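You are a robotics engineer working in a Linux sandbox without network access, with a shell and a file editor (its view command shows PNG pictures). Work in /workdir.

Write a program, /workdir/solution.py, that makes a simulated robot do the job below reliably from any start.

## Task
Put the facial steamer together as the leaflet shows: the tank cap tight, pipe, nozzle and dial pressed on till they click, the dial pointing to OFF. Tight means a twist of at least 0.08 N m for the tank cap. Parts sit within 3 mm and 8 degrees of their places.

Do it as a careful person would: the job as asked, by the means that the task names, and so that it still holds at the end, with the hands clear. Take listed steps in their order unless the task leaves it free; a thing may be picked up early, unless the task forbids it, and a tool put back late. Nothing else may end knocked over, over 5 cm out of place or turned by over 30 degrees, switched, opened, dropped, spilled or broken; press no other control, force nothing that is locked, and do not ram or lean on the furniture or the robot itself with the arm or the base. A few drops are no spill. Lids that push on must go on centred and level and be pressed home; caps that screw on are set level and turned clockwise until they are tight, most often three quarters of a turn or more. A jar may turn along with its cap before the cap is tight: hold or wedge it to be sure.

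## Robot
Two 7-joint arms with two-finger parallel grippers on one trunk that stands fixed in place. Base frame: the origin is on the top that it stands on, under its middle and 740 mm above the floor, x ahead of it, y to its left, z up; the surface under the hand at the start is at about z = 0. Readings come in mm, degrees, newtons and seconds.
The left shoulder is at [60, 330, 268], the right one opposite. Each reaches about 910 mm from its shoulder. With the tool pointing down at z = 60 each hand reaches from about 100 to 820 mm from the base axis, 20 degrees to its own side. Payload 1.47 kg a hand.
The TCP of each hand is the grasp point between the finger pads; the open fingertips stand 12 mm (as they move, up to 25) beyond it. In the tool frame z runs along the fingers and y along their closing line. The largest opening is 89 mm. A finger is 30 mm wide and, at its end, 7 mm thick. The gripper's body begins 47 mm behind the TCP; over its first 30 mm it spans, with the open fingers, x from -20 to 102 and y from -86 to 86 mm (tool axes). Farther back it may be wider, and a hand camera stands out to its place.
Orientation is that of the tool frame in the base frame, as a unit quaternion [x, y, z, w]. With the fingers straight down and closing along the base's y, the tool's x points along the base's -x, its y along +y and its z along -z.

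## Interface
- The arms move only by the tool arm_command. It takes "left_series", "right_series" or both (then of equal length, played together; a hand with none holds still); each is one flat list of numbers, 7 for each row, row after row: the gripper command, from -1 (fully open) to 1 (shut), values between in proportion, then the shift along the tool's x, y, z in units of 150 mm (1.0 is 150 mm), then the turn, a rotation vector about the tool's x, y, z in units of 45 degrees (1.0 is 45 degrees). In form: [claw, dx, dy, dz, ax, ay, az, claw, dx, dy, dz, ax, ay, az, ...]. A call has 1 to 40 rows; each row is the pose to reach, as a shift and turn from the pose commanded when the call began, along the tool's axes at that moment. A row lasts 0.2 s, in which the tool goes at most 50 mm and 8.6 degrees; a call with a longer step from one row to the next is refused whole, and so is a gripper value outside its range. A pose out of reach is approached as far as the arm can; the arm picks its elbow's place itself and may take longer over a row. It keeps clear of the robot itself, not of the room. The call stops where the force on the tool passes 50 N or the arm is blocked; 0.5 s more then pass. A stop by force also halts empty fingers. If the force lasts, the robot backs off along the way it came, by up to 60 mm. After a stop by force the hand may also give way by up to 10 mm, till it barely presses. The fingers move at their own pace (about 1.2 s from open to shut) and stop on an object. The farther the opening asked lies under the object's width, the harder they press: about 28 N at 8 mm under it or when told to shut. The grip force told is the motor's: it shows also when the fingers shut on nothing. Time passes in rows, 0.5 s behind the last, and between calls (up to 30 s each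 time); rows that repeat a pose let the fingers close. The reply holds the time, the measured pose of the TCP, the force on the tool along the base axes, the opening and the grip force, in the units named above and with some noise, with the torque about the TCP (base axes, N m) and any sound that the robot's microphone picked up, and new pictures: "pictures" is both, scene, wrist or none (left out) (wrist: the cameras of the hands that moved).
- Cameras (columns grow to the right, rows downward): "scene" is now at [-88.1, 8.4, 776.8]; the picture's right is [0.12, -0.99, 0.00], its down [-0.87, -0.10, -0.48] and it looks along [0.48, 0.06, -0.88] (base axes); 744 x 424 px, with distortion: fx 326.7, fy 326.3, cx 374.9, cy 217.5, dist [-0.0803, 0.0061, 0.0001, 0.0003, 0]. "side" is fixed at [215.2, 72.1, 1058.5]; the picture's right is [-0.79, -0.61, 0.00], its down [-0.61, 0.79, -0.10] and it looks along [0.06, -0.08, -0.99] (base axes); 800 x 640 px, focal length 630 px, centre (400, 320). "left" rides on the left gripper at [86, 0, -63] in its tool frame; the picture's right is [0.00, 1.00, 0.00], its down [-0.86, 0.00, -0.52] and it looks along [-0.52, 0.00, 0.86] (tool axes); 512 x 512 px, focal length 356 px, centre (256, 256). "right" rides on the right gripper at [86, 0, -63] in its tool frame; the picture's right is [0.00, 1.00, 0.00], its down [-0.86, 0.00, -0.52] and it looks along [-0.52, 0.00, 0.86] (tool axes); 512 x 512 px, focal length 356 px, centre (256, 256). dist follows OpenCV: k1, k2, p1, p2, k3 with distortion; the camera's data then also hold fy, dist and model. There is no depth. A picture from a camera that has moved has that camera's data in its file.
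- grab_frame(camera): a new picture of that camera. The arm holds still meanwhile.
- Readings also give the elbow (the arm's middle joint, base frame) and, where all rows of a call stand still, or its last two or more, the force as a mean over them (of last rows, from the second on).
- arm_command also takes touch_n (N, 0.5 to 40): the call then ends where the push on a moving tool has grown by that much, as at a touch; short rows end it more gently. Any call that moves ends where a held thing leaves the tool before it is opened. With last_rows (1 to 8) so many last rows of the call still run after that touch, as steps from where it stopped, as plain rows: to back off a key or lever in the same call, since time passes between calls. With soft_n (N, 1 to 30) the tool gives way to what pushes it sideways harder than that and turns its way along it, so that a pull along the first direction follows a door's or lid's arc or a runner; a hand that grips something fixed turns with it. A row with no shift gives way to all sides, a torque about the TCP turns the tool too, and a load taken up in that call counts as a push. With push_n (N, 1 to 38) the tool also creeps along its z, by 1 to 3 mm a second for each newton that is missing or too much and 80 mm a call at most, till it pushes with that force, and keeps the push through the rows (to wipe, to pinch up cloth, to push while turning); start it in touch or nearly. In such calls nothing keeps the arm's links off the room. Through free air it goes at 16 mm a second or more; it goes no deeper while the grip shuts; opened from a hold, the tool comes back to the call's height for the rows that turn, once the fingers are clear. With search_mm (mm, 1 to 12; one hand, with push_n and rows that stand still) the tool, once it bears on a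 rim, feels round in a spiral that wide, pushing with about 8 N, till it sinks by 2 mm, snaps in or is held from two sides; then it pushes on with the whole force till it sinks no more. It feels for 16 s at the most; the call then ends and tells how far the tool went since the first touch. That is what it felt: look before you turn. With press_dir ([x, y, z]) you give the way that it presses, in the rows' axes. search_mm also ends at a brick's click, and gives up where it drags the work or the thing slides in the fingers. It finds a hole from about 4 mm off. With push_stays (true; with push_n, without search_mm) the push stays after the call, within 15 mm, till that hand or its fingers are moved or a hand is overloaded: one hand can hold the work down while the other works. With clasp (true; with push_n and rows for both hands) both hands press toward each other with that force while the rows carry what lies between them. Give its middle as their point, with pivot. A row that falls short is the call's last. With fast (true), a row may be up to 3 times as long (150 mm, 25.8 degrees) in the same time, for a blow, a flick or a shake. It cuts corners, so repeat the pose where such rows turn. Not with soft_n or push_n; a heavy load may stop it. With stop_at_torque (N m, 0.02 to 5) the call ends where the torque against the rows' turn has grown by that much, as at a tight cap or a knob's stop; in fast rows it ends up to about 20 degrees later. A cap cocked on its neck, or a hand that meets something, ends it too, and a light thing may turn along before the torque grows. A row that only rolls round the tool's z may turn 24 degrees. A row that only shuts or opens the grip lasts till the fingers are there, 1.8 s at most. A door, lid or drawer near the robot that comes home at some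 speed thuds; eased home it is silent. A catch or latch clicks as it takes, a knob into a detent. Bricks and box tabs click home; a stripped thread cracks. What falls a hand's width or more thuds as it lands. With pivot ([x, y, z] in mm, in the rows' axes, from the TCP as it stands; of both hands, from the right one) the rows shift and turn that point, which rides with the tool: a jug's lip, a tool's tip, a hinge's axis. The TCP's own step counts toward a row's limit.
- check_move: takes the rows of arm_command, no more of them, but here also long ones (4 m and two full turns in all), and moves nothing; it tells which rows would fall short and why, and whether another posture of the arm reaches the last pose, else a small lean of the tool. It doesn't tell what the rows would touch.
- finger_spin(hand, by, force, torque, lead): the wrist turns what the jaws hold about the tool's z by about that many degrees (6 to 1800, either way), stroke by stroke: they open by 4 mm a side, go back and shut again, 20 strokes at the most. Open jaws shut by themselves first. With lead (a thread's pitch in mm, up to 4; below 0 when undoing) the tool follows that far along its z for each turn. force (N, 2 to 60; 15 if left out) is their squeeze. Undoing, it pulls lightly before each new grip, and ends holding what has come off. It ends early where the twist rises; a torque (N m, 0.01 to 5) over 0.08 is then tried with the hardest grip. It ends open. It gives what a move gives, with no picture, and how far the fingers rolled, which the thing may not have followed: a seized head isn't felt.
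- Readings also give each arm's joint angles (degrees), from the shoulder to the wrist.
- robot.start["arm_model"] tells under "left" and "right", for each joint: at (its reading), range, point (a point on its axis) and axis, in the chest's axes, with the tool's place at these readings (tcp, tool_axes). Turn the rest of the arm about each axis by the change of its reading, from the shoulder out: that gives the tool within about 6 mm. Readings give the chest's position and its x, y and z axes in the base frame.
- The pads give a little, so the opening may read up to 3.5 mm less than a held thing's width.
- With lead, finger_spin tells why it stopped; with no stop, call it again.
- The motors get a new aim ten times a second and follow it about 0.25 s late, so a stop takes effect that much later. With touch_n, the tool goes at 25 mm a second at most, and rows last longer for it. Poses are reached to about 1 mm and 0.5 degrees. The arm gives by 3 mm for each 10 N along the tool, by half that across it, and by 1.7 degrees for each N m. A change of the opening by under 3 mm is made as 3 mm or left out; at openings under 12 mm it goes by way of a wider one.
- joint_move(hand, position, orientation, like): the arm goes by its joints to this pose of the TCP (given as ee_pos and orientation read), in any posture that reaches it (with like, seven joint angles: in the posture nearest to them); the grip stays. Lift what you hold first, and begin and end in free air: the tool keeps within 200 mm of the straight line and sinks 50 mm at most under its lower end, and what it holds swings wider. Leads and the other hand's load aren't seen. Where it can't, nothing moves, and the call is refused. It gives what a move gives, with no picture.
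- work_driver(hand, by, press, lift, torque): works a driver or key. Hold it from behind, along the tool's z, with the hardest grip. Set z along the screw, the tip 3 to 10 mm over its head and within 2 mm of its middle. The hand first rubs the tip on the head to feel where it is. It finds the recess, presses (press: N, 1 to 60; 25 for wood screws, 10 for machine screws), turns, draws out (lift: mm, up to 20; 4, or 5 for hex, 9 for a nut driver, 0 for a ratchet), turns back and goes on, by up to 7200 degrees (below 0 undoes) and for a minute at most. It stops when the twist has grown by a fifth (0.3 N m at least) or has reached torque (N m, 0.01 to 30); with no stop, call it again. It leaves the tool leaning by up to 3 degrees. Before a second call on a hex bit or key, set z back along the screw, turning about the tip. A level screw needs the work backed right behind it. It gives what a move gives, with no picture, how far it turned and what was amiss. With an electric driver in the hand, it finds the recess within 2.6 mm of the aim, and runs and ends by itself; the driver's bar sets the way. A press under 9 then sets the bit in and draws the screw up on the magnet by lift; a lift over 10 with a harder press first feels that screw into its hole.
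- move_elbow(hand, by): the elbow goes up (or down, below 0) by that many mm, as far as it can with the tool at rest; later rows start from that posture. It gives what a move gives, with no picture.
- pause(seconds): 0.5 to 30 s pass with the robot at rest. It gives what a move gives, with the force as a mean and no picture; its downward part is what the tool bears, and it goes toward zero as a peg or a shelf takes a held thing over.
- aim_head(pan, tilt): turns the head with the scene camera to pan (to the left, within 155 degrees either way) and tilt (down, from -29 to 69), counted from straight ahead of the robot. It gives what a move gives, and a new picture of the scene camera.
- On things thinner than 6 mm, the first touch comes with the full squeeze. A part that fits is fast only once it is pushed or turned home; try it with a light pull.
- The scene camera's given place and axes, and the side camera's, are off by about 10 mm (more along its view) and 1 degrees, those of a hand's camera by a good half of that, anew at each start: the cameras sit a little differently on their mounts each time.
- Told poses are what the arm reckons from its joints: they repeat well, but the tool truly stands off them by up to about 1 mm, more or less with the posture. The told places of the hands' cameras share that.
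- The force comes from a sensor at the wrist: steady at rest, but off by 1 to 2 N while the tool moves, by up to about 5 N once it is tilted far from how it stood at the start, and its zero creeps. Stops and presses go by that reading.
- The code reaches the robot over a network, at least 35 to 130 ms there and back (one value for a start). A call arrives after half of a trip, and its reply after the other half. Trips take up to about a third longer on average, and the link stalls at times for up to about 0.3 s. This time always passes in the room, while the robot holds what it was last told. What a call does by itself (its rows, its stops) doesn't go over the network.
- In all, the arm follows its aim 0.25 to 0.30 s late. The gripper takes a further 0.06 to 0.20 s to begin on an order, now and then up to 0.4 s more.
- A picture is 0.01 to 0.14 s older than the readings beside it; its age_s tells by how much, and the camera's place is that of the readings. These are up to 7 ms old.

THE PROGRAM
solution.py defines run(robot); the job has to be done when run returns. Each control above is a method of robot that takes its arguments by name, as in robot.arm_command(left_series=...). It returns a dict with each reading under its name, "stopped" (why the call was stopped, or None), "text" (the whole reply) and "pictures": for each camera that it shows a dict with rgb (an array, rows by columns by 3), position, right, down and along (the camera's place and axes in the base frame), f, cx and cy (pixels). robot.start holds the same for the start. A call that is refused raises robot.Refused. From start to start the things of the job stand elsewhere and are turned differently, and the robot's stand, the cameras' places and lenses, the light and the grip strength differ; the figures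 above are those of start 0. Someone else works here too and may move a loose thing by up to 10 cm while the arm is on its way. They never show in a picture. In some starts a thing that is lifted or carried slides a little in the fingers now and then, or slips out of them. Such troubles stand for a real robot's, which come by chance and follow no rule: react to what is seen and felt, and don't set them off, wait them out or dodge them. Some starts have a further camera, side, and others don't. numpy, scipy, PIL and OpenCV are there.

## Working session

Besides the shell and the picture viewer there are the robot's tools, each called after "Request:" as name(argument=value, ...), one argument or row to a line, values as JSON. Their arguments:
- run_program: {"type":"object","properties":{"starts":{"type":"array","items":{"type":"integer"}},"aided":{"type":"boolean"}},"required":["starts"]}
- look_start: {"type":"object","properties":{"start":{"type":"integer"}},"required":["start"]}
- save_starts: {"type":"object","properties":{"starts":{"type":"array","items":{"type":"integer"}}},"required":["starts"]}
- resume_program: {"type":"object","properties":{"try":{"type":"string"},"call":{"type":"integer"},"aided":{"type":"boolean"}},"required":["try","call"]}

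Start 0 reads:
t: 0.0
left_ee_pos: [437.3, 151.2, 287.2]
left_orientation: [0.001, 1.0, 0.0, 0.0]
left_force: [0.0, 0.0, 0.0]
left_ft_torque: [0.0, 0.0, 0.0]
left_width: 88.8
left_finger_force: 0.1
left_joint angles: [40.0, -12.1, -13.3, 119.7, -2.9, 72.2, -152.2]
left_elbow: [59.1, 347.0, 565.1]
right_ee_pos: [411.3, -212.6, 292.1]
right_orientation: [0.001, 1.0, -0.001, 0.0]
right_force: [0.0, 0.0, 0.0]
right_ft_torque: [0.0, 0.0, 0.0]
right_width: 88.8
right_finger_force: 0.0
right_joint angles: [79.5, -34.7, -47.7, 125.9, -25.4, 80.1, -137.9]
right_elbow: [73.0, -471.9, 528.9]
chest position: [-0.1, -0.1, 268.1]
chest axes: [[1.0, -0.0004, 0.0], [0.0004, 1.0, 0.0], [0.0, 0.0, 1.0]]
head pan, tilt: [6.7, 61.3]
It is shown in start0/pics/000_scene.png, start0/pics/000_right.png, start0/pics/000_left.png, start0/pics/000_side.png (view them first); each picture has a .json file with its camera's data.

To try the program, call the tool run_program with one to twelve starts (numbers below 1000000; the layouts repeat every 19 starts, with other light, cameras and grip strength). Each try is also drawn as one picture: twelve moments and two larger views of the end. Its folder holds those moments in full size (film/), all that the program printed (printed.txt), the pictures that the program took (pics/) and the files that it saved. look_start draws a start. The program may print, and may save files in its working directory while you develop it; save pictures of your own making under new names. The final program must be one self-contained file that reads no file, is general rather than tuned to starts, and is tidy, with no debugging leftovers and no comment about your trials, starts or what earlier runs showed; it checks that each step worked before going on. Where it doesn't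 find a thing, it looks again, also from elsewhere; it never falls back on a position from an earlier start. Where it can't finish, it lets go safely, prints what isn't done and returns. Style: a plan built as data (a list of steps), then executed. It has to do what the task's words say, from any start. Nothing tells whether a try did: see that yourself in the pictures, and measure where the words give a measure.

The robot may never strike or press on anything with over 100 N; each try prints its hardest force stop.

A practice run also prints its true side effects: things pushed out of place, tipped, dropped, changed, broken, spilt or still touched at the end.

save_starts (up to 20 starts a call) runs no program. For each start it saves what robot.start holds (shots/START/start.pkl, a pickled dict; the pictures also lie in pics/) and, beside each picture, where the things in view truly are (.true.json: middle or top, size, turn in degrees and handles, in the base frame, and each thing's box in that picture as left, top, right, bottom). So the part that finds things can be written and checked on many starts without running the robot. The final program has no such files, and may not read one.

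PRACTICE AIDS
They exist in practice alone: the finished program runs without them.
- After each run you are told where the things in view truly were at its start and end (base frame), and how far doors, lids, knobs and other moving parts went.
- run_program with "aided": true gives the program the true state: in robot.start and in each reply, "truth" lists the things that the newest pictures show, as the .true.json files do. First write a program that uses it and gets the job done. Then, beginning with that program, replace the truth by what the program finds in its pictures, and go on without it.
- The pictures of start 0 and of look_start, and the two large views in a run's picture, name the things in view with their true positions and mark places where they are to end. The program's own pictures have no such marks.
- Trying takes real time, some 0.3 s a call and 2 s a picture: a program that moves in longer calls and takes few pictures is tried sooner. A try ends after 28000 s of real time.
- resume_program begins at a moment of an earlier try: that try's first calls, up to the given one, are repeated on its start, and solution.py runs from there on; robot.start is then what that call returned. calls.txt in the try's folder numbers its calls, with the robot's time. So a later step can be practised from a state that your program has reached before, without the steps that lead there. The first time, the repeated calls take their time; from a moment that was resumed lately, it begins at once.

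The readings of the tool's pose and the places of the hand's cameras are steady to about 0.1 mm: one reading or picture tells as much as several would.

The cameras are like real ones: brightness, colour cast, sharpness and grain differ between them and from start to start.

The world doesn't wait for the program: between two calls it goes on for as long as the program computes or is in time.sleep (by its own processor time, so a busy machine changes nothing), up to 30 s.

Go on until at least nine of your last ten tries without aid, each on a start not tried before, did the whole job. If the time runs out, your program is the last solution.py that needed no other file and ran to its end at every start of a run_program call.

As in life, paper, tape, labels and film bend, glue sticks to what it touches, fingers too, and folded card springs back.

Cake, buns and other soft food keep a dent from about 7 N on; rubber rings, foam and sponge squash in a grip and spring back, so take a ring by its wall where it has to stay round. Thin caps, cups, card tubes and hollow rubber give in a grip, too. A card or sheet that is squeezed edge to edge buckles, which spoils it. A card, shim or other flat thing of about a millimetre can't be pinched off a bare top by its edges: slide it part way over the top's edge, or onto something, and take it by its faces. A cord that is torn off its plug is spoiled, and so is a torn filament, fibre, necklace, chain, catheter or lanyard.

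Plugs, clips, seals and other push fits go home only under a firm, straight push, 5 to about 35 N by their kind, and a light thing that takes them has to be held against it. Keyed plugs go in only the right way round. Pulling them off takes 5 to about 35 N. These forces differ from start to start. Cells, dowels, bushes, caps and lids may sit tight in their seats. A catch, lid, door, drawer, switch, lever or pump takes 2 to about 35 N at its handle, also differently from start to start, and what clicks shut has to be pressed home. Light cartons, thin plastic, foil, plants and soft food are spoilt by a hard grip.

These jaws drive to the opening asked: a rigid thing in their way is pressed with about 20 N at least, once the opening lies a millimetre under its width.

```bash
cd /workdir; ls -laR . | head -50; cat start0/pics/*.json | head -150; nproc; free -g; python3 -V
```

```text
.:
total 16
drwxr-xr-x  4 agent agent 4096 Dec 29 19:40 .
drwxr-xr-x 22 root  root  4096 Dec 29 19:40 ..
drwxr-xr-x  2 agent agent 4096 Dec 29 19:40 pics
drwxr-xr-x  3 agent agent 4096 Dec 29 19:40 start0

./pics:
total 8
drwxr-xr-x 2 agent agent 4096 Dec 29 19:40 .
drwxr-xr-x 4 agent agent 4096 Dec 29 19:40 ..

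./start0:
total 12
drwxr-xr-x 3 agent agent 4096 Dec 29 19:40 .
drwxr-xr-x 4 agent agent 4096 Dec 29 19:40 ..
drwxr-xr-x 2 agent agent 4096 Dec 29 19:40 pics

./start0/pics:
total 1932
drwxr-xr-x 2 agent agent   4096 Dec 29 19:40 .
drwxr-xr-x 3 agent agent   4096 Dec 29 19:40 ..
-rw-r--r-- 1 agent agent    192 Jan  1  1970 000_left.json
-rw-r--r-- 1 agent agent 407676 Jan  1  1970 000_left.png
-rw-r--r-- 1 agent agent    195 Jan  1  1970 000_right.json
-rw-r--r-- 1 agent agent 393232 Jan  1  1970 000_right.png
-rw-r--r-- 1 agent agent    270 Jan  1  1970 000_scene.json
-rw-r--r-- 1 agent agent 411496 Jan  1  1970 000_scene.png
-rw-r--r-- 1 agent agent    195 Jan  1  1970 000_side.json
-rw-r--r-- 1 agent agent 730817 Jan  1  1970 000_side.png
{"position": [349.7, 150.9, 350.7], "right": [0.002, 1.0, 0.0003], "down": [0.8564, -0.0019, 0.5164], "along": [0.5164, -0.0007, -0.8564], "f": 355.7, "cx": 256.0, "cy": 256.0, "age_s": 0.034}{"position": [324.8, -212.4, 355.1], "right": [0.0033, 1.0, -0.0007], "down": [0.8562, -0.0025, 0.5167], "along": [0.5167, -0.0023, -0.8562], "f": 355.7, "cx": 256.0, "cy": 256.0, "age_s": 0.037}{"position": [-88.1, 8.4, 776.8], "right": [0.1154, -0.9933, 0.0], "down": [-0.8713, -0.1013, -0.4802], "along": [0.477, 0.0554, -0.8772], "f": 326.7, "cx": 374.9, "cy": 217.5, "fy": 326.3, "dist": [-0.0803, 0.0061, 0.0001, 0.0003, 0], "model": "radial", "age_s": 0.042}{"position": [215.2, 72.1, 1058.5], "right": [-0.7935, -0.6086, 0.0], "down": [-0.6053, 0.7891, -0.104], "along": [0.0633, -0.0826, -0.9946], "f": 630.3, "cx": 400.0, "cy": 320.0, "age_s": 0.038}2
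               total        used        free      shared  buff/cache   available
Mem:               3           0           3           0           0           3
Swap:              0           0           0
Python 3.13.15
```

View /workdir/start0/pics/000_scene.png

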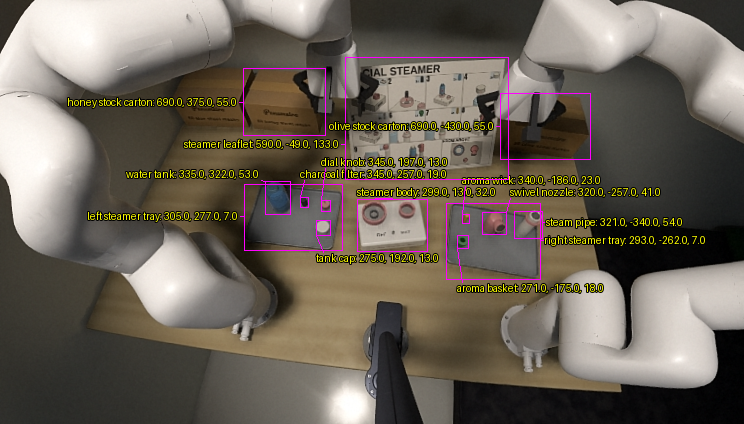

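View /workdir/start0/pics/000_right.png

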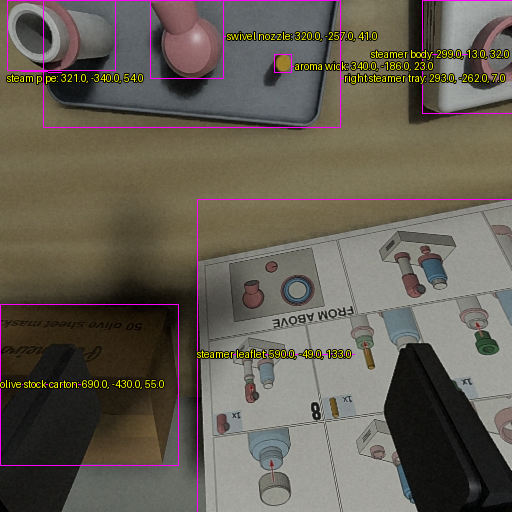

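View /workdir/start0/pics/000_left.png

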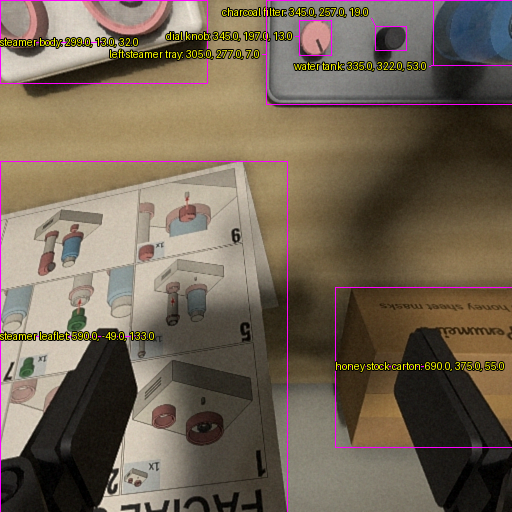

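View /workdir/start0/pics/000_side.png

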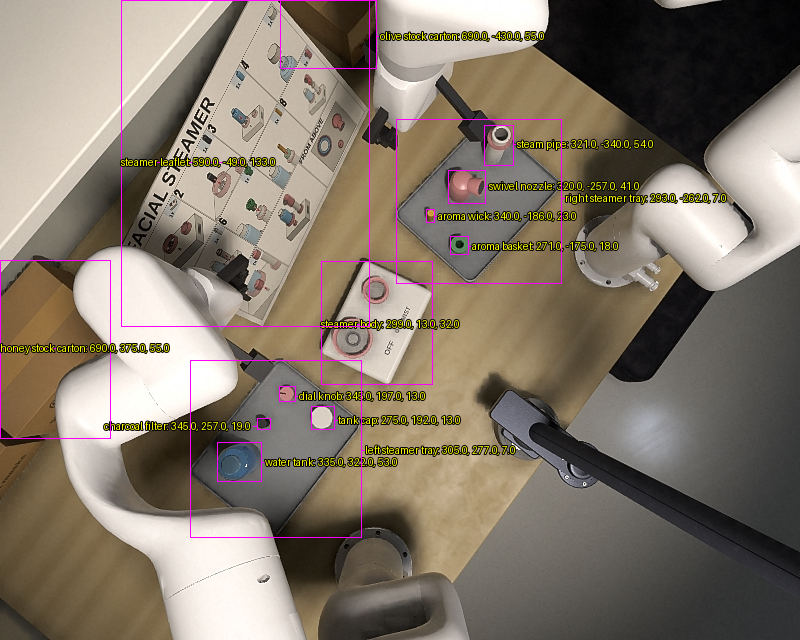

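Request:
save_starts(
  starts=[0,1,2,3,4,5,6,7,8,9,10,11,12,13,14,15,16,17,18],
)

```text
shots/0: start.pkl, pics/000_scene.true.json, pics/000_right.true.json, pics/000_left.true.json, pics/000_side.true.json
shots/1: start.pkl, pics/000_scene.true.json, pics/000_right.true.json, pics/000_left.true.json, pics/000_side.true.json
shots/2: start.pkl, pics/000_scene.true.json, pics/000_right.true.json, pics/000_left.true.json, pics/000_side.true.json
shots/3: start.pkl, pics/000_scene.true.json, pics/000_right.true.json, pics/000_left.true.json, pics/000_side.true.json
shots/4: start.pkl, pics/000_scene.true.json, pics/000_right.true.json, pics/000_left.true.json, pics/000_side.true.json
shots/5: start.pkl, pics/000_scene.true.json, pics/000_right.true.json, pics/000_left.true.json, pics/000_side.true.json
shots/6: start.pkl, pics/000_scene.true.json, pics/000_right.true.json, pics/000_left.true.json, pics/000_side.true.json
shots/7: start.pkl, pics/000_scene.true.json, pics/000_right.true.json, pics/000_left.true.json, pics/000_side.true.json
shots/8: start.pkl, pics/000_scene.true.json, pics/000_right.true.json, pics/000_left.true.json, pics/000_side.true.json
shots/9: start.pkl, pics/000_scene.true.json, pics/000_right.true.json, pics/000_left.true.json, pics/000_side.true.json
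shots/10: start.pkl, pics/000_scene.true.json, pics/000_right.true.json, pics/000_left.true.json, pics/000_side.true.json
shots/11: start.pkl, pics/000_scene.true.json, pics/000_right.true.json, pics/000_left.true.json, pics/000_side.true.json
shots/12: start.pkl, pics/000_scene.true.json, pics/000_right.true.json, pics/000_left.true.json, pics/000_side.true.json
shots/13: start.pkl, pics/000_scene.true.json, pics/000_right.true.json, pics/000_left.true.json, pics/000_side.true.json
shots/14: start.pkl, pics/000_scene.true.json, pics/000_right.true.json, pics/000_left.true.json, pics/000_side.true.json
shots/15: start.pkl, pics/000_scene.true.json, pics/000_right.true.json, pics/000_left.true.json, pics/000_side.true.json
shots/16: start.pkl, pics/000_scene.true.json, pics/000_right.true.json, pics/000_left.true.json, pics/000_side.true.json
shots/17: start.pkl, pics/000_scene.true.json, pics/000_right.true.json, pics/000_left.true.json, pics/000_side.true.json
shots/18: start.pkl, pics/000_scene.true.json, pics/000_right.true.json, pics/000_left.true.json, pics/000_side.true.json
```

```bash
cd /workdir; ls shots/0/pics; cat shots/0/pics/000_scene.true.json; python3 -c "
import pickle
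d=pickle.load(open('shots/0/start.pkl','rb'))
for k,v in d.items():
    if k=='pictures':
        for c,p in v.items(): print(c,{a:(b if a!='rgb' else b.shape) for a,b in p.items()})
    else: print(k,v)
"; pip list 2>/dev/null
```

```text
000_left.json
000_left.png
000_left.true.json
000_right.json
000_right.png
000_right.true.json
000_scene.json
000_scene.png
000_scene.true.json
000_side.json
000_side.png
000_side.true.json
{"time_s": 0.0, "things": [{"name": "steamer body", "centre": [299.0, 13.0, 32.0], "size": [170.0, 125.0, 63.0], "yaw": -78.0, "tilt": 0, "foot_top_z": [0.0, 63.0], "box": [357, 199, 427, 251]}, {"name": "charcoal filter", "centre": [345.0, 257.0, 19.0], "size": [16.0, 16.0, 30.0], "yaw": -90.0, "tilt": 0, "foot_top_z": [4.0, 34.0], "box": [300, 197, 308, 207]}, {"name": "water tank", "centre": [335.0, 322.0, 53.0], "size": [52.0, 52.0, 98.0], "yaw": -90.0, "tilt": 0, "foot_top_z": [4.0, 102.0], "box": [265, 181, 290, 214]}, {"name": "aroma basket", "centre": [271.0, -175.0, 18.0], "size": [29.0, 29.0, 28.0], "yaw": -95.0, "tilt": 0, "foot_top_z": [4.0, 32.0], "box": [457, 235, 468, 248]}, {"name": "aroma wick", "centre": [340.0, -186.0, 23.0], "size": [12.0, 12.0, 37.0], "yaw": -95.0, "tilt": 0, "foot_top_z": [4.0, 41.0], "box": [462, 214, 469, 223]}, {"name": "tank cap", "centre": [275.0, 192.0, 13.0], "size": [36.0, 36.0, 17.0], "yaw": -90.0, "tilt": 0, "foot_top_z": [4.0, 21.0], "box": [316, 220, 330, 235]}, {"name": "steam pipe", "centre": [321.0, -340.0, 54.0], "size": [40.0, 40.0, 100.0], "yaw": -95.0, "tilt": 0, "foot_top_z": [4.0, 104.0], "box": [514, 211, 542, 238]}, {"name": "swivel nozzle", "centre": [320.0, -257.0, 41.0], "size": [40.0, 58.0, 74.0], "yaw": -75.0, "tilt": 0, "foot_top_z": [4.0, 78.0], "box": [482, 212, 506, 234]}, {"name":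 "dial knob", "centre": [345.0, 197.0, 13.0], "size": [24.0, 24.0, 17.0], "yaw": -150.0, "tilt": 0, "foot_top_z": [4.0, 21.0], "box": [321, 200, 330, 211]}, {"name": "steamer leaflet", "centre": [590.0, -49.0, 133.0], "size": [420.0, 193.0, 265.0], "yaw": -77.0, "tilt": 0, "foot_top_z": [0.0, 265.0], "box": [345, 57, 508, 179]}, {"name": "right steamer tray", "centre": [293.0, -262.0, 7.0], "size": [240.0, 180.0, 14.0], "yaw": -95.0, "tilt": 0, "foot_top_z": [0.0, 14.0], "box": [446, 203, 540, 279]}, {"name": "left steamer tray", "centre": [305.0, 277.0, 7.0], "size": [240.0, 180.0, 14.0], "yaw": -90.0, "tilt": 0, "foot_top_z": [0.0, 14.0], "box": [244, 184, 342, 250]}, {"name": "honey stock carton", "centre": [690.0, 375.0, 55.0], "size": [220.0, 160.0, 110.0], "yaw": -91.0, "tilt": 0, "foot_top_z": [0.0, 110.0], "box": [243, 68, 325, 135]}, {"name": "olive stock carton", "centre": [690.0, -430.0, 55.0], "size": [220.0, 160.0, 110.0], "yaw": -92.0, "tilt": 0, "foot_top_z": [0.0, 110.0], "box": [500, 93, 590, 159]}]}stopped None
text t: 0.0
left_ee_pos: [437.3, 151.2, 287.2]
left_orientation: [0.001, 1.0, 0.0, 0.0]
left_force: [0.0, 0.0, 0.0]
left_ft_torque: [0.0, 0.0, 0.0]
left_width: 88.8
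left_finger_force: 0.1
left_joint angles: [40.0, -12.1, -13.3, 119.7, -2.9, 72.2, -152.2]
left_elbow: [59.1, 347.0, 565.1]
right_ee_pos: [411.3, -212.6, 292.1]
right_orientation: [0.001, 1.0, -0.001, 0.0]
right_force: [0.0, 0.0, 0.0]
right_ft_torque: [0.0, 0.0, 0.0]
right_width: 88.8
right_finger_force: 0.0
right_joint angles: [79.5, -34.7, -47.7, 125.9, -25.4, 80.1, -137.9]
right_elbow: [73.0, -471.9, 528.9]
chest position: [-0.1, -0.1, 268.1]
chest axes: [[1.0, -0.0004, 0.0], [0.0004, 1.0, 0.0], [0.0, 0.0, 1.0]]
head pan, tilt: [6.7, 61.3]
t 0.0
left_ee_pos [437.3, 151.2, 287.2]
left_orientation [0.001, 1.0, 0.0, 0.0]
left_force [0.0, 0.0, 0.0]
left_ft_torque [0.0, 0.0, 0.0]
left_width 88.8
left_finger_force 0.1
left_joint angles [40.0, -12.1, -13.3, 119.7, -2.9, 72.2, -152.2]
left_elbow [59.1, 347.0, 565.1]
right_ee_pos [411.3, -212.6, 292.1]
right_orientation [0.001, 1.0, -0.001, 0.0]
right_force [0.0, 0.0, 0.0]
right_ft_torque [0.0, 0.0, 0.0]
right_width 88.8
right_finger_force 0.0
right_joint angles [79.5, -34.7, -47.7, 125.9, -25.4, 80.1, -137.9]
right_elbow [73.0, -471.9, 528.9]
chest position [-0.1, -0.1, 268.1]
chest axes [[1.0, -0.0004, 0.0], [0.0004, 1.0, 0.0], [0.0, 0.0, 1.0]]
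head pan, tilt [6.7, 61.3]
scene {'position': array([-88.1,   8.4, 776.8]), 'right': array([ 0.1154, -0.9933,  0.    ]), 'down': array([-0.8713, -0.1013, -0.4802]), 'along': array([ 0.477 ,  0.0554, -0.8772]), 'f': 326.7, 'cx': 374.9, 'cy': 217.5, 'fy': 326.3, 'dist': array([-0.0803,  0.0061,  0.0001,  0.0003,  0.    ]), 'model': 'radial', 'age_s': 0.042, 'rgb': (424, 744, 3)}
right {'position': array([ 324.8, -212.4,  355.1]), 'right': array([ 3.3e-03,  1.0e+00, -7.0e-04]), 'down': array([ 0.8562, -0.0025,  0.5167]), 'along': array([ 0.5167, -0.0023, -0.8562]), 'f': 355.7, 'cx': 256.0, 'cy': 256.0, 'age_s': 0.037, 'rgb': (512, 512, 3)}
left {'position': array([349.7, 150.9, 350.7]), 'right': array([2.e-03, 1.e+00, 3.e-04]), 'down': array([ 0.8564, -0.0019,  0.5164]), 'along': array([ 5.164e-01, -7.000e-04, -8.564e-01]), 'f': 355.7, 'cx': 256.0, 'cy': 256.0, 'age_s': 0.034, 'rgb': (512, 512, 3)}
side {'position': array([ 215.2,   72.1, 1058.5]), 'right': array([-0.7935, -0.6086,  0.    ]), 'down': array([-0.6053,  0.7891, -0.104 ]), 'along': array([ 0.0633, -0.0826, -0.9946]), 'f': 630.3, 'cx': 400.0, 'cy': 320.0, 'age_s': 0.038, 'rgb': (640, 800, 3)}
arm_model {'left': {'at': [39.98, -12.13, -13.32, 119.67, -2.9, 72.18, -152.19], 'range': [[-175.0, 175.0], [-116.0, 118.0], [-175.0, 175.0], [-3.0, 181.0], [-175.0, 175.0], [-95.0, 178.0], [-175.0, 175.0]], 'point': [[60.0, 330.0, 0.0], [60.0, 330.0, 0.0], [12.8, 369.6, 286.5], [58.9, 346.7, 297.2], [370.0, 186.9, 266.0], [370.0, 186.9, 266.0], [437.1, 151.4, 169.0]], 'axis': [[0.0, 0.0, -1.0], [0.6425, 0.7663, 0.0], [0.1611, -0.135, -0.9777], [0.4526, 0.8904, -0.0484], [-0.8418, 0.4446, 0.3062], [0.4669, 0.8843, -0.0002], [0.0003, 0.0001, 1.0]], 'slides': [False, False, False, False, False, False, False], 'tcp': [437.1, 151.4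, 19.2], 'tool_axes': [[-1.0, 0.0005, 0.0003], [0.0005, 1.0, -0.0001], [-0.0003, -0.0001, -1.0]]}, 'right': {'at': [79.54, -34.67, -47.75, 125.89, -25.36, 80.14, -137.85], 'range': [[-175.0, 175.0], [-116.0, 118.0], [-175.0, 175.0], [-3.0, 181.0], [-175.0, 175.0], [-95.0, 178.0], [-175.0, 175.0]], 'point': [[60.0, -330.0, 0.0], [60.0, -330.0, 0.0], [29.7, -493.9, 241.0], [73.2, -472.4, 261.1], [354.9, -263.0, 271.1], [354.9, -263.0, 271.1], [411.3, -212.2, 174.0]], 'axis': [[0.0, 0.0, 1.0], [-0.9834, 0.1815, 0.0], [-0.1032, -0.5594, 0.8225], [-0.5508, 0.7207, 0.421], [0.7315, 0.6597, -0.1723], [-0.6698, 0.7425, -0.0009], [-0.0002, -0.0014, -1.0]], 'slides': [False, False, False, False, False, False, False], 'tcp': [411.3, -212.4, 24.2], 'tool_axes': [[-1.0, 0.0016, 0.0002], [0.0016, 1.0, -0.0014], [-0.0002, -0.0014, -1.0]]}}
```

```bash
cd /workdir; mkdir -p dev; cat > dev/tab.py <<'E'
import json,pickle,glob
for s in range(19):
    d=pickle.load(open(f'shots/{s}/start.pkl','rb'))
    T={}
    for f in glob.glob(f'shots/{s}/pics/*.true.json'):
        for t in json.load(open(f))['things']: T[t['name']]=t
    print('==',s,list(d['pictures']),d['head pan, tilt'],d['left_ee_pos'],d['right_ee_pos'],d['chest position'],d['pictures']['scene']['position'],d['pictures']['scene']['rgb'].shape,d['pictures']['scene']['f'],d['pictures']['left']['f'], d['pictures']['left'].get('dist'))
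    for n,t in sorted(T.items()): print('   ',n,t['centre'],t['size'],t['yaw'],t['tilt'],{k:v for k,v in t.items() if k not in('name','centre','size','yaw','tilt','foot_top_z','box')} or '')
E
python3 dev/tab.py; python3 -c "import cv2,scipy,numpy;print(cv2.__version__,scipy.__version__,numpy.__version__)"
```

```text
== 0 ['scene', 'right', 'left', 'side'] [6.7, 61.3] [437.3, 151.2, 287.2] [411.3, -212.6, 292.1] [-0.1, -0.1, 268.1] [-88.1   8.4 776.8] (424, 744, 3) 326.7 355.7 None
    aroma basket [271.0, -175.0, 18.0] [29.0, 29.0, 28.0] -95.0 0 
    aroma wick [340.0, -186.0, 23.0] [12.0, 12.0, 37.0] -95.0 0 
    charcoal filter [345.0, 257.0, 19.0] [16.0, 16.0, 30.0] -90.0 0 
    dial knob [345.0, 197.0, 13.0] [24.0, 24.0, 17.0] -150.0 0 
    honey stock carton [690.0, 375.0, 55.0] [220.0, 160.0, 110.0] -91.0 0 
    left steamer tray [305.0, 277.0, 7.0] [240.0, 180.0, 14.0] -90.0 0 
    olive stock carton [690.0, -430.0, 55.0] [220.0, 160.0, 110.0] -92.0 0 
    right steamer tray [293.0, -262.0, 7.0] [240.0, 180.0, 14.0] -95.0 0 
    steam pipe [321.0, -340.0, 54.0] [40.0, 40.0, 100.0] -95.0 0 
    steamer body [299.0, 13.0, 32.0] [170.0, 125.0, 63.0] -78.0 0 
    steamer leaflet [590.0, -49.0, 133.0] [420.0, 193.0, 265.0] -77.0 0 
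    swivel nozzle [320.0, -257.0, 41.0] [40.0, 58.0, 74.0] -75.0 0 
    tank cap [275.0, 192.0, 13.0] [36.0, 36.0, 17.0] -90.0 0 
    water tank [335.0, 322.0, 53.0] [52.0, 52.0, 98.0] -90.0 0 
== 1 ['scene', 'right', 'left', 'side'] [-16.7, 65.7] [389.3, -43.5, 286.2] [67.8, -730.3, 357.3] [0.1, -0.0, 267.8] [-96.8 -18.9 771.4] (424, 744, 3) 323.1 355.7 None
    aroma basket [172.0, -442.0, 18.0] [29.0, 29.0, 28.0] -84.0 0 
    aroma wick [242.0, -439.0, 23.0] [12.0, 12.0, 37.0] -84.0 0 
    charcoal filter [245.0, 57.0, 19.0] [16.0, 16.0, 30.0] -90.0 0 
    dial knob [245.0, -3.0, 13.0] [24.0, 24.0, 17.0] -150.0 0 
    honey stock carton [590.0, 175.0, 55.0] [220.0, 160.0, 110.0] -91.0 0 
    left steamer tray [205.0, 77.0, 7.0] [240.0, 180.0, 14.0] -90.0 0 
    right steamer tray [210.0, -523.0, 7.0] [240.0, 180.0, 14.0] -84.0 0 
    steam pipe [253.0, -594.0, 54.0] [40.0, 40.0, 100.0] -84.0 0 
    steamer body [180.0, -160.0, 32.0] [170.0, 125.0, 63.0] -90.0 0 
    steamer leaflet [488.0, -223.0, 133.0] [420.0, 193.0, 265.0] -103.0 0 
    swivel nozzle [236.0, -513.0, 41.0] [40.0, 58.0, 74.0] -64.0 0 
    tank cap [175.0, -8.0, 13.0] [36.0, 36.0, 17.0] -90.0 0 
    water tank [235.0, 122.0, 53.0] [52.0, 52.0, 98.0] -90.0 0 
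== 2 ['scene', 'right', 'left', 'side'] [-1.9, 61.0] [441.1, 141.2, 289.6] [349.4, -176.0, 331.4] [-0.0, -0.0, 268.0] [-87.3  -2.5 777.1] (424, 744, 3) 352.7 355.7 None
    aroma basket [273.0, -227.0, 18.0] [29.0, 29.0, 28.0] -76.0 0 
    aroma wick [342.0, -215.0, 23.0] [12.0, 12.0, 37.0] -76.0 0 
    charcoal filter [345.0, 257.0, 19.0] [16.0, 16.0, 30.0] -90.0 0 
    dial knob [345.0, 197.0, 13.0] [24.0, 24.0, 17.0] -150.0 0 
    honey stock carton [690.0, 375.0, 55.0] [220.0, 160.0, 110.0] -91.0 0 
    left steamer tray [305.0, 277.0, 7.0] [240.0, 180.0, 14.0] -90.0 0 
    right steamer tray [323.0, -302.0, 7.0] [240.0, 180.0, 14.0] -76.0 0 
    steam pipe [375.0, -367.0, 54.0] [40.0, 40.0, 100.0] -76.0 0 
    steamer body [299.0, 24.0, 32.0] [170.0, 125.0, 63.0] -91.0 0 
    steamer leaflet [608.0, -7.0, 133.0] [420.0, 193.0, 265.0] -98.0 0 
    swivel nozzle [347.0, -289.0, 41.0] [40.0, 58.0, 74.0] -56.0 0 
    tank cap [275.0, 192.0, 13.0] [36.0, 36.0, 17.0] -90.0 0 
    water tank [335.0, 322.0, 53.0] [52.0, 52.0, 98.0] -90.0 0 
== 3 ['scene', 'right', 'left', 'side'] [-4.6, 61.5] [424.2, 185.1, 272.2] [379.9, -93.6, 286.8] [-0.0, -0.1, 268.0] [-88.1  -5.7 776.6] (424, 744, 3) 319.1 355.7 None
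    aroma basket [216.0, -193.0, 18.0] [29.0, 29.0, 28.0] -92.0 0 
    aroma wick [286.0, -201.0, 23.0] [12.0, 12.0, 37.0] -92.0 0 
    charcoal filter [295.0, 307.0, 19.0] [16.0, 16.0, 30.0] -90.0 0 
    dial knob [295.0, 247.0, 13.0] [24.0, 24.0, 17.0] -150.0 0 
    honey stock carton [640.0, 425.0, 55.0] [220.0, 160.0, 110.0] -91.0 0 
    left steamer tray [255.0, 327.0, 7.0] [240.0, 180.0, 14.0] -90.0 0 
    right steamer tray [243.0, -279.0, 7.0] [240.0, 180.0, 14.0] -92.0 0 
    steam pipe [275.0, -356.0, 54.0] [40.0, 40.0, 100.0] -92.0 0 
    steamer body [246.0, 41.0, 32.0] [170.0, 125.0, 63.0] -90.0 0 
    steamer leaflet [540.0, -33.0, 133.0] [420.0, 193.0, 265.0] -85.0 0 
    swivel nozzle [270.0, -273.0, 41.0] [40.0, 58.0, 74.0] -72.0 0 
    tank cap [225.0, 242.0, 13.0] [36.0, 36.0, 17.0] -90.0 0 
    water tank [285.0, 372.0, 53.0] [52.0, 52.0, 98.0] -90.0 0 
== 4 ['scene', 'right', 'left', 'side'] [-4.0, 65.0] [345.4, 185.0, 343.3] [456.6, -77.2, 260.0] [0.0, 0.1, 268.0] [-93.   -4.6 772.4] (424, 744, 3) 324.7 355.7 None
    aroma basket [216.0, -169.0, 18.0] [29.0, 29.0, 28.0] -88.0 0 
    aroma wick [286.0, -171.0, 23.0] [12.0, 12.0, 37.0] -88.0 0 
    charcoal filter [295.0, 307.0, 19.0] [16.0, 16.0, 30.0] -90.0 0 
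    dial knob [295.0, 247.0, 13.0] [24.0, 24.0, 17.0] -150.0 0 
    left steamer tray [255.0, 327.0, 7.0] [240.0, 180.0, 14.0] -90.0 0 
    olive stock carton [640.0, -380.0, 55.0] [220.0, 160.0, 110.0] -92.0 0 
    right steamer tray [249.0, -253.0, 7.0] [240.0, 180.0, 14.0] -88.0 0 
    steam pipe [287.0, -326.0, 54.0] [40.0, 40.0, 100.0] -88.0 0 
    steamer body [259.0, 73.0, 32.0] [170.0, 125.0, 63.0] -109.0 0 
    steamer leaflet [522.0, -5.0, 133.0] [420.0, 193.0, 265.0] -105.0 0 
    swivel nozzle [276.0, -244.0, 41.0] [40.0, 58.0, 74.0] -68.0 0 
    tank cap [225.0, 242.0, 13.0] [36.0, 36.0, 17.0] -90.0 0 
    water tank [285.0, 372.0, 53.0] [52.0, 52.0, 98.0] -90.0 0 
== 5 ['scene', 'right', 'left', 'side'] [5.4, 62.7] [414.7, 205.6, 279.0] [445.0, -127.2, 264.4] [-0.0, 0.0, 268.0] [-90.    6.7 775. ] (424, 744, 3) 384.1 355.7 None
    aroma basket [220.0, -197.0, 18.0] [29.0, 29.0, 28.0] -76.0 0 
    aroma wick [289.0, -185.0, 23.0] [12.0, 12.0, 37.0] -76.0 0 
    charcoal filter [295.0, 307.0, 19.0] [16.0, 16.0, 30.0] -90.0 0 
    dial knob [295.0, 247.0, 13.0] [24.0, 24.0, 17.0] -150.0 0 
    honey stock carton [640.0, 425.0, 55.0] [220.0, 160.0, 110.0] -91.0 0 
    left steamer tray [255.0, 327.0, 7.0] [240.0, 180.0, 14.0] -90.0 0 
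    olive stock carton [640.0, -380.0, 55.0] [220.0, 160.0, 110.0] -92.0 0 
    right steamer tray [270.0, -272.0, 7.0] [240.0, 180.0, 14.0] -76.0 0 
    steam pipe [322.0, -336.0, 54.0] [40.0, 40.0, 100.0] -76.0 0 
    steamer body [246.0, 73.0, 32.0] [170.0, 125.0, 63.0] -89.0 0 
    steamer leaflet [532.0, -8.0, 133.0] [420.0, 193.0, 265.0] -84.0 0 
    swivel nozzle [294.0, -259.0, 41.0] [40.0, 58.0, 74.0] -56.0 0 
    tank cap [225.0, 242.0, 13.0] [36.0, 36.0, 17.0] -90.0 0 
    water tank [285.0, 372.0, 53.0] [52.0, 52.0, 98.0] -90.0 0 
== 6 ['scene', 'right', 'left', 'side'] [-4.6, 58.4] [366.4, 137.6, 346.5] [371.5, -123.3, 339.2] [-0.2, 0.1, 267.9] [-83.9  -6.  780.5] (424, 744, 3) 325.7 355.7 None
    aroma basket [277.0, -194.0, 18.0] [29.0, 29.0, 28.0] -96.0 0 
    aroma wick [346.0, -206.0, 23.0] [12.0, 12.0, 37.0] -96.0 0 
    charcoal filter [345.0, 257.0, 19.0] [16.0, 16.0, 30.0] -90.0 0 
    dial knob [345.0, 197.0, 13.0] [24.0, 24.0, 17.0] -150.0 0 
    left steamer tray [305.0, 277.0, 7.0] [240.0, 180.0, 14.0] -90.0 0 
    right steamer tray [299.0, -281.0, 7.0] [240.0, 180.0, 14.0] -96.0 0 
    steam pipe [326.0, -360.0, 54.0] [40.0, 40.0, 100.0] -96.0 0 
    steamer body [323.0, 16.0, 32.0] [170.0, 125.0, 63.0] -106.0 0 
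    steamer leaflet [598.0, -49.0, 133.0] [420.0, 193.0, 265.0] -90.0 0 
    swivel nozzle [326.0, -277.0, 41.0] [40.0, 58.0, 74.0] -76.0 0 
    tank cap [275.0, 192.0, 13.0] [36.0, 36.0, 17.0] -90.0 0 
    water tank [335.0, 322.0, 53.0] [52.0, 52.0, 98.0] -90.0 0 
== 7 ['scene', 'right', 'left', 'side'] [-4.3, 64.7] [411.5, 212.0, 323.7] [379.1, -97.7, 344.2] [-0.0, -0.1, 268.1] [-92.8  -5.  772.7] (424, 744, 3) 372.4 355.7 None
    aroma basket [219.0, -195.0, 18.0] [29.0, 29.0, 28.0] -94.0 0 
    aroma wick [288.0, -206.0, 23.0] [12.0, 12.0, 37.0] -94.0 0 
    charcoal filter [295.0, 307.0, 19.0] [16.0, 16.0, 30.0] -90.0 0 
    dial knob [295.0, 247.0, 13.0] [24.0, 24.0, 17.0] -150.0 0 
    honey stock carton [640.0, 425.0, 55.0] [220.0, 160.0, 110.0] -91.0 0 
    left steamer tray [255.0, 327.0, 7.0] [240.0, 180.0, 14.0] -90.0 0 
    right steamer tray [243.0, -282.0, 7.0] [240.0, 180.0, 14.0] -94.0 0 
    steam pipe [272.0, -360.0, 54.0] [40.0, 40.0, 100.0] -94.0 0 
    steamer body [259.0, 54.0, 32.0] [170.0, 125.0, 63.0] -112.0 0 
    steamer leaflet [545.0, -30.0, 133.0] [420.0, 193.0, 265.0] -84.0 0 
    swivel nozzle [270.0, -277.0, 41.0] [40.0, 58.0, 74.0] -74.0 0 
    tank cap [225.0, 242.0, 13.0] [36.0, 36.0, 17.0] -90.0 0 
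    water tank [285.0, 372.0, 53.0] [52.0, 52.0, 98.0] -90.0 0 
== 8 ['scene', 'right', 'left', 'side'] [-4.1, 63.1] [344.4, 186.0, 348.8] [443.3, -132.9, 285.4] [0.0, -0.0, 268.1] [-90.4  -5.  774.5] (424, 744, 3) 355.9 355.7 None
    aroma basket [221.0, -182.0, 18.0] [29.0, 29.0, 28.0] -79.0 0 
    aroma wick [291.0, -173.0, 23.0] [12.0, 12.0, 37.0] -79.0 0 
    charcoal filter [300.0, 308.0, 19.0] [16.0, 16.0, 30.0] -90.0 0 
    dial knob [300.0, 248.0, 13.0] [24.0, 24.0, 17.0] -150.0 0 
    left steamer tray [260.0, 328.0, 7.0] [240.0, 180.0, 14.0] -90.0 0 
    olive stock carton [640.0, -380.0, 55.0] [220.0, 160.0, 110.0] -92.0 0 
    right steamer tray [267.0, -260.0, 7.0] [240.0, 180.0, 14.0] -79.0 0 
    steam pipe [316.0, -326.0, 54.0] [40.0, 40.0, 100.0] -79.0 0 
    steamer body [260.0, 65.0, 32.0] [170.0, 125.0, 63.0] -100.0 0 
    steamer leaflet [547.0, 69.0, 133.0] [420.0, 193.0, 265.0] -85.0 0 
    swivel nozzle [292.0, -248.0, 41.0] [40.0, 58.0, 74.0] -59.0 0 
    tank cap [230.0, 243.0, 13.0] [36.0, 36.0, 17.0] -90.0 0 
    water tank [290.0, 373.0, 53.0] [52.0, 52.0, 98.0] -90.0 0 
== 9 ['scene', 'right', 'left', 'side'] [-28.1, 62.0] [456.9, -70.0, 234.9] [68.2, -730.4, 363.8] [0.1, 0.1, 267.8] [-97.1 -33.6 775.9] (424, 744, 3) 359.6 355.7 None
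    aroma basket [178.0, -437.0, 18.0] [29.0, 29.0, 28.0] -93.0 0 
    aroma wick [248.0, -446.0, 23.0] [12.0, 12.0, 37.0] -93.0 0 
    charcoal filter [245.0, 57.0, 19.0] [16.0, 16.0, 30.0] -90.0 0 
    dial knob [245.0, -3.0, 13.0] [24.0, 24.0, 17.0] -150.0 0 
    honey stock carton [590.0, 175.0, 55.0] [220.0, 160.0, 110.0] -91.0 0 
    left steamer tray [205.0, 77.0, 7.0] [240.0, 180.0, 14.0] -90.0 0 
    right steamer tray [204.0, -524.0, 7.0] [240.0, 180.0, 14.0] -93.0 0 
    steam pipe [235.0, -600.0, 54.0] [40.0, 40.0, 100.0] -93.0 0 
    steamer body [207.0, -193.0, 32.0] [170.0, 125.0, 63.0] -73.0 0 
    steamer leaflet [481.0, -267.0, 133.0] [420.0, 193.0, 265.0] -100.0 0 
    swivel nozzle [231.0, -518.0, 41.0] [40.0, 58.0, 74.0] -73.0 0 
    tank cap [175.0, -8.0, 13.0] [36.0, 36.0, 17.0] -90.0 0 
    water tank [235.0, 122.0, 53.0] [52.0, 52.0, 98.0] -90.0 0 
== 10 ['scene', 'right', 'left', 'side'] [-21.9, 62.8] [320.2, -13.0, 352.5] [68.3, -730.5, 364.5] [-0.2, 0.1, 267.9] [-94.8 -26.1 774.9] (424, 744, 3) 346.1 355.7 None
    aroma basket [174.0, -459.0, 18.0] [29.0, 29.0, 28.0] -85.0 0 
    aroma wick [244.0, -458.0, 23.0] [12.0, 12.0, 37.0] -85.0 0 
    charcoal filter [245.0, 7.0, 19.0] [16.0, 16.0, 30.0] -90.0 0 
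    dial knob [245.0, -53.0, 13.0] [24.0, 24.0, 17.0] -150.0 0 
    honey stock carton [590.0, 125.0, 55.0] [220.0, 160.0, 110.0] -91.0 0 
    left steamer tray [205.0, 27.0, 7.0] [240.0, 180.0, 14.0] -90.0 0 
    right steamer tray [211.0, -541.0, 7.0] [240.0, 180.0, 14.0] -85.0 0 
    steam pipe [252.0, -613.0, 54.0] [40.0, 40.0, 100.0] -85.0 0 
    steamer body [214.0, -241.0, 32.0] [170.0, 125.0, 63.0] -90.0 0 
    steamer leaflet [490.0, -324.0, 133.0] [420.0, 193.0, 265.0] -99.0 0 
    swivel nozzle [237.0, -532.0, 41.0] [40.0, 58.0, 74.0] -65.0 0 
    tank cap [175.0, -58.0, 13.0] [36.0, 36.0, 17.0] -90.0 0 
    water tank [235.0, 72.0, 53.0] [52.0, 52.0, 98.0] -90.0 0 
== 11 ['scene', 'right', 'left', 'side'] [-20.8, 64.1] [318.5, -36.5, 365.6] [67.9, -729.9, 276.4] [0.1, 0.2, 268.0] [-96.1 -24.2 773.4] (424, 744, 3) 345.1 355.7 None
    aroma basket [163.0, -437.0, 18.0] [29.0, 29.0, 28.0] -89.0 0 
    aroma wick [233.0, -441.0, 23.0] [12.0, 12.0, 37.0] -89.0 0 
    charcoal filter [245.0, 7.0, 19.0] [16.0, 16.0, 30.0] -90.0 0 
    dial knob [245.0, -53.0, 13.0] [24.0, 24.0, 17.0] -150.0 0 
    honey stock carton [590.0, 125.0, 55.0] [220.0, 160.0, 110.0] -91.0 0 
    left steamer tray [205.0, 27.0, 7.0] [240.0, 180.0, 14.0] -90.0 0 
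    right steamer tray [194.0, -522.0, 7.0] [240.0, 180.0, 14.0] -89.0 0 
    steam pipe [231.0, -596.0, 54.0] [40.0, 40.0, 100.0] -89.0 0 
    steamer body [204.0, -244.0, 32.0] [170.0, 125.0, 63.0] -78.0 0 
    steamer leaflet [470.0, -279.0, 133.0] [420.0, 193.0, 265.0] -101.0 0 
    swivel nozzle [221.0, -514.0, 41.0] [40.0, 58.0, 74.0] -69.0 0 
    tank cap [175.0, -58.0, 13.0] [36.0, 36.0, 17.0] -90.0 0 
    water tank [235.0, 72.0, 53.0] [52.0, 52.0, 98.0] -90.0 0 
== 12 ['scene', 'right', 'left', 'side'] [-28.8, 62.8] [517.0, -15.3, 256.6] [67.7, -730.5, 269.6] [-0.0, 0.1, 268.0] [-98.4 -33.8 775. ] (424, 744, 3) 328.1 355.7 None
    aroma basket [174.0, -409.0, 18.0] [29.0, 29.0, 28.0] -90.0 0 
    aroma wick [244.0, -414.0, 23.0] [12.0, 12.0, 37.0] -90.0 0 
    charcoal filter [245.0, 57.0, 19.0] [16.0, 16.0, 30.0] -90.0 0 
    dial knob [245.0, -3.0, 13.0] [24.0, 24.0, 17.0] -150.0 0 
    honey stock carton [590.0, 175.0, 55.0] [220.0, 160.0, 110.0] -91.0 0 
    left steamer tray [205.0, 77.0, 7.0] [240.0, 180.0, 14.0] -90.0 0 
    right steamer tray [203.0, -494.0, 7.0] [240.0, 180.0, 14.0] -90.0 0 
    steam pipe [237.0, -569.0, 54.0] [40.0, 40.0, 100.0] -90.0 0 
    steamer body [193.0, -178.0, 32.0] [170.0, 125.0, 63.0] -83.0 0 
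    steamer leaflet [481.0, -194.0, 133.0] [420.0, 193.0, 265.0] -96.0 0 
    swivel nozzle [230.0, -487.0, 41.0] [40.0, 58.0, 74.0] -70.0 0 
    tank cap [175.0, -8.0, 13.0] [36.0, 36.0, 17.0] -90.0 0 
    water tank [235.0, 122.0, 53.0] [52.0, 52.0, 98.0] -90.0 0 
== 13 ['scene', 'right', 'left', 'side'] [-42.3, 65.5] [320.4, -12.2, 361.2] [326.9, -329.9, 356.6] [0.0, -0.0, 267.9] [-110.9  -44.6  771.8] (424, 744, 3) 357.5 355.7 None
    aroma wick [235.0, -435.0, 23.0] [12.0, 12.0, 37.0] -81.0 0 
    charcoal filter [248.0, 57.0, 19.0] [16.0, 16.0, 30.0] -91.0 0 
    dial knob [247.0, -3.0, 13.0] [24.0, 24.0, 17.0] -151.0 0 
    honey stock carton [590.0, 175.0, 55.0] [220.0, 160.0, 110.0] -91.0 0 
    left steamer tray [208.0, 77.0, 7.0] [240.0, 180.0, 14.0] -91.0 0 
    right steamer tray [208.0, -521.0, 7.0] [240.0, 180.0, 14.0] -81.0 0 
    steam pipe [254.0, -589.0, 54.0] [40.0, 40.0, 100.0] -81.0 0 
    steamer body [193.0, -203.0, 32.0] [170.0, 125.0, 63.0] -88.0 0 
    steamer leaflet [508.0, -239.0, 133.0] [420.0, 193.0, 265.0] -86.0 0 
    swivel nozzle [233.0, -510.0, 41.0] [40.0, 58.0, 74.0] -61.0 0 
    tank cap [177.0, -7.0, 13.0] [36.0, 36.0, 17.0] -91.0 0 
    water tank [238.0, 122.0, 53.0] [52.0, 52.0, 98.0] -91.0 0 
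== 14 ['scene', 'right', 'left', 'side'] [1.0, 61.2] [407.0, 220.5, 285.5] [407.1, -218.5, 270.2] [-0.0, -0.1, 267.9] [-87.5   1.3 776.9] (424, 744, 3) 398.4 355.7 None
    aroma basket [273.0, -208.0, 18.0] [29.0, 29.0, 28.0] -80.0 0 
    aroma wick [343.0, -200.0, 23.0] [12.0, 12.0, 37.0] -80.0 0 
    charcoal filter [345.0, 257.0, 19.0] [16.0, 16.0, 30.0] -90.0 0 
    dial knob [345.0, 197.0, 13.0] [24.0, 24.0, 17.0] -150.0 0 
    honey stock carton [690.0, 375.0, 55.0] [220.0, 160.0, 110.0] -91.0 0 
    left steamer tray [305.0, 277.0, 7.0] [240.0, 180.0, 14.0] -90.0 0 
    olive stock carton [690.0, -430.0, 55.0] [220.0, 160.0, 110.0] -92.0 0 
    right steamer tray [318.0, -286.0, 7.0] [240.0, 180.0, 14.0] -80.0 0 
    steam pipe [366.0, -354.0, 54.0] [40.0, 40.0, 100.0] -80.0 0 
    steamer body [308.0, 23.0, 32.0] [170.0, 125.0, 63.0] -78.0 0 
    steamer leaflet [564.0, -81.0, 133.0] [420.0, 193.0, 265.0] -91.0 0 
    swivel nozzle [343.0, -274.0, 41.0] [40.0, 58.0, 74.0] -60.0 0 
    tank cap [275.0, 192.0, 13.0] [36.0, 36.0, 17.0] -90.0 0 
    water tank [335.0, 322.0, 53.0] [52.0, 52.0, 98.0] -90.0 0 
== 15 ['scene', 'right', 'left', 'side'] [-3.3, 63.7] [411.9, 211.4, 300.9] [371.0, -124.2, 314.8] [-0.1, 0.2, 268.0] [-91.1  -3.9 773.9] (424, 744, 3) 377.0 355.7 None
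    aroma basket [221.0, -177.0, 18.0] [29.0, 29.0, 28.0] -84.0 0 
    aroma wick [291.0, -175.0, 23.0] [12.0, 12.0, 37.0] -84.0 0 
    charcoal filter [295.0, 307.0, 19.0] [16.0, 16.0, 30.0] -90.0 0 
    dial knob [295.0, 247.0, 13.0] [24.0, 24.0, 17.0] -150.0 0 
    honey stock carton [640.0, 425.0, 55.0] [220.0, 160.0, 110.0] -91.0 0 
    left steamer tray [255.0, 327.0, 7.0] [240.0, 180.0, 14.0] -90.0 0 
    right steamer tray [259.0, -259.0, 7.0] [240.0, 180.0, 14.0] -84.0 0 
    steam pipe [302.0, -330.0, 54.0] [40.0, 40.0, 100.0] -84.0 0 
    steamer body [238.0, 81.0, 32.0] [170.0, 125.0, 63.0] -88.0 0 
    steamer leaflet [558.0, 21.0, 133.0] [420.0, 193.0, 265.0] -105.0 0 
    swivel nozzle [285.0, -249.0, 41.0] [40.0, 58.0, 74.0] -64.0 0 
    tank cap [225.0, 242.0, 13.0] [36.0, 36.0, 17.0] -90.0 0 
    water tank [285.0, 372.0, 53.0] [52.0, 52.0, 98.0] -90.0 0 
== 16 ['scene', 'right', 'left', 'side'] [-5.8, 63.6] [341.1, 192.5, 349.9] [379.6, -96.5, 347.4] [0.1, -0.1, 268.0] [-91.3  -7.  773.9] (424, 744, 3) 325.2 355.7 None
    aroma basket [222.0, -188.0, 18.0] [29.0, 29.0, 28.0] -82.0 0 
    aroma wick [292.0, -183.0, 23.0] [12.0, 12.0, 37.0] -82.0 0 
    charcoal filter [295.0, 307.0, 19.0] [16.0, 16.0, 30.0] -90.0 0 
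    dial knob [295.0, 247.0, 13.0] [24.0, 24.0, 17.0] -150.0 0 
    left steamer tray [255.0, 327.0, 7.0] [240.0, 180.0, 14.0] -90.0 0 
    right steamer tray [263.0, -268.0, 7.0] [240.0, 180.0, 14.0] -82.0 0 
    steam pipe [308.0, -338.0, 54.0] [40.0, 40.0, 100.0] -82.0 0 
    steamer body [265.0, 82.0, 32.0] [170.0, 125.0, 63.0] -92.0 0 
    steamer leaflet [531.0, -4.0, 133.0] [420.0, 193.0, 265.0] -77.0 0 
    swivel nozzle [289.0, -257.0, 41.0] [40.0, 58.0, 74.0] -62.0 0 
    tank cap [225.0, 242.0, 13.0] [36.0, 36.0, 17.0] -90.0 0 
    water tank [285.0, 372.0, 53.0] [52.0, 52.0, 98.0] -90.0 0 
== 17 ['scene', 'right', 'left', 'side'] [0.2, 63.8] [341.5, 191.7, 355.2] [454.7, -84.4, 259.7] [0.2, 0.0, 268.2] [-9.110e+01  2.000e-01  7.738e+02] (424, 744, 3) 351.7 355.7 None
    aroma basket [220.0, -168.0, 18.0] [29.0, 29.0, 28.0] -92.0 0 
    aroma wick [290.0, -175.0, 23.0] [12.0, 12.0, 37.0] -92.0 0 
    charcoal filter [295.0, 307.0, 19.0] [16.0, 16.0, 30.0] -90.0 0 
    dial knob [295.0, 247.0, 13.0] [24.0, 24.0, 17.0] -150.0 0 
    left steamer tray [255.0, 327.0, 7.0] [240.0, 180.0, 14.0] -90.0 0 
    olive stock carton [640.0, -380.0, 55.0] [220.0, 160.0, 110.0] -92.0 0 
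    right steamer tray [247.0, -254.0, 7.0] [240.0, 180.0, 14.0] -92.0 0 
    steam pipe [279.0, -330.0, 54.0] [40.0, 40.0, 100.0] -92.0 0 
    steamer body [266.0, 65.0, 32.0] [170.0, 125.0, 63.0] -86.0 0 
    steamer leaflet [531.0, 67.0, 133.0] [420.0, 193.0, 265.0] -76.0 0 
    swivel nozzle [274.0, -248.0, 41.0] [40.0, 58.0, 74.0] -72.0 0 
    tank cap [225.0, 242.0, 13.0] [36.0, 36.0, 17.0] -90.0 0 
    water tank [285.0, 372.0, 53.0] [52.0, 52.0, 98.0] -90.0 0 
== 18 ['scene', 'right', 'left', 'side'] [-16.0, 64.1] [529.5, -9.5, 280.5] [68.3, -730.6, 271.3] [-0.1, 0.1, 267.9] [-94.3 -18.9 773.4] (424, 744, 3) 341.5 355.7 None
    aroma basket [175.0, -443.0, 18.0] [29.0, 29.0, 28.0] -71.0 0 
    aroma wick [243.0, -425.0, 23.0] [12.0, 12.0, 37.0] -71.0 0 
    charcoal filter [245.0, 57.0, 19.0] [16.0, 16.0, 30.0] -90.0 0 
    dial knob [245.0, -3.0, 13.0] [24.0, 24.0, 17.0] -150.0 0 
    honey stock carton [590.0, 175.0, 55.0] [220.0, 160.0, 110.0] -91.0 0 
    left steamer tray [205.0, 77.0, 7.0] [240.0, 180.0, 14.0] -90.0 0 
    right steamer tray [231.0, -513.0, 7.0] [240.0, 180.0, 14.0] -71.0 0 
    steam pipe [289.0, -573.0, 54.0] [40.0, 40.0, 100.0] -71.0 0 
    steamer body [205.0, -201.0, 32.0] [170.0, 125.0, 63.0] -81.0 0 
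    steamer leaflet [497.0, -242.0, 133.0] [420.0, 193.0, 265.0] -89.0 0 
    swivel nozzle [254.0, -498.0, 41.0] [40.0, 58.0, 74.0] -51.0 0 
    tank cap [175.0, -8.0, 13.0] [36.0, 36.0, 17.0] -90.0 0 
    water tank [235.0, 122.0, 53.0] [52.0, 52.0, 98.0] -90.0 0 
4.12.0 1.16.1 2.3.5
```

```bash
cd /workdir; python3 -c "
import pickle,numpy as np,cv2
ims=[]
for s in range(18):
    d=pickle.load(open(f'shots/{s}/start.pkl','rb'))
    im=d['pictures']['scene']['rgb'][:,:,::-1].copy()
    im=cv2.resize(im,(744,424))
    cv2.putText(im,str(s),(10,30),0,1,(0,255,255),2)
    ims.append(im)
for k in range(3):
    cv2.imwrite(f'dev/m{k}.png',np.vstack([np.hstack(ims[k*6+i*2:k*6+i*2+2]) for i in range(3)]))
"
```

```text
(no output)
```

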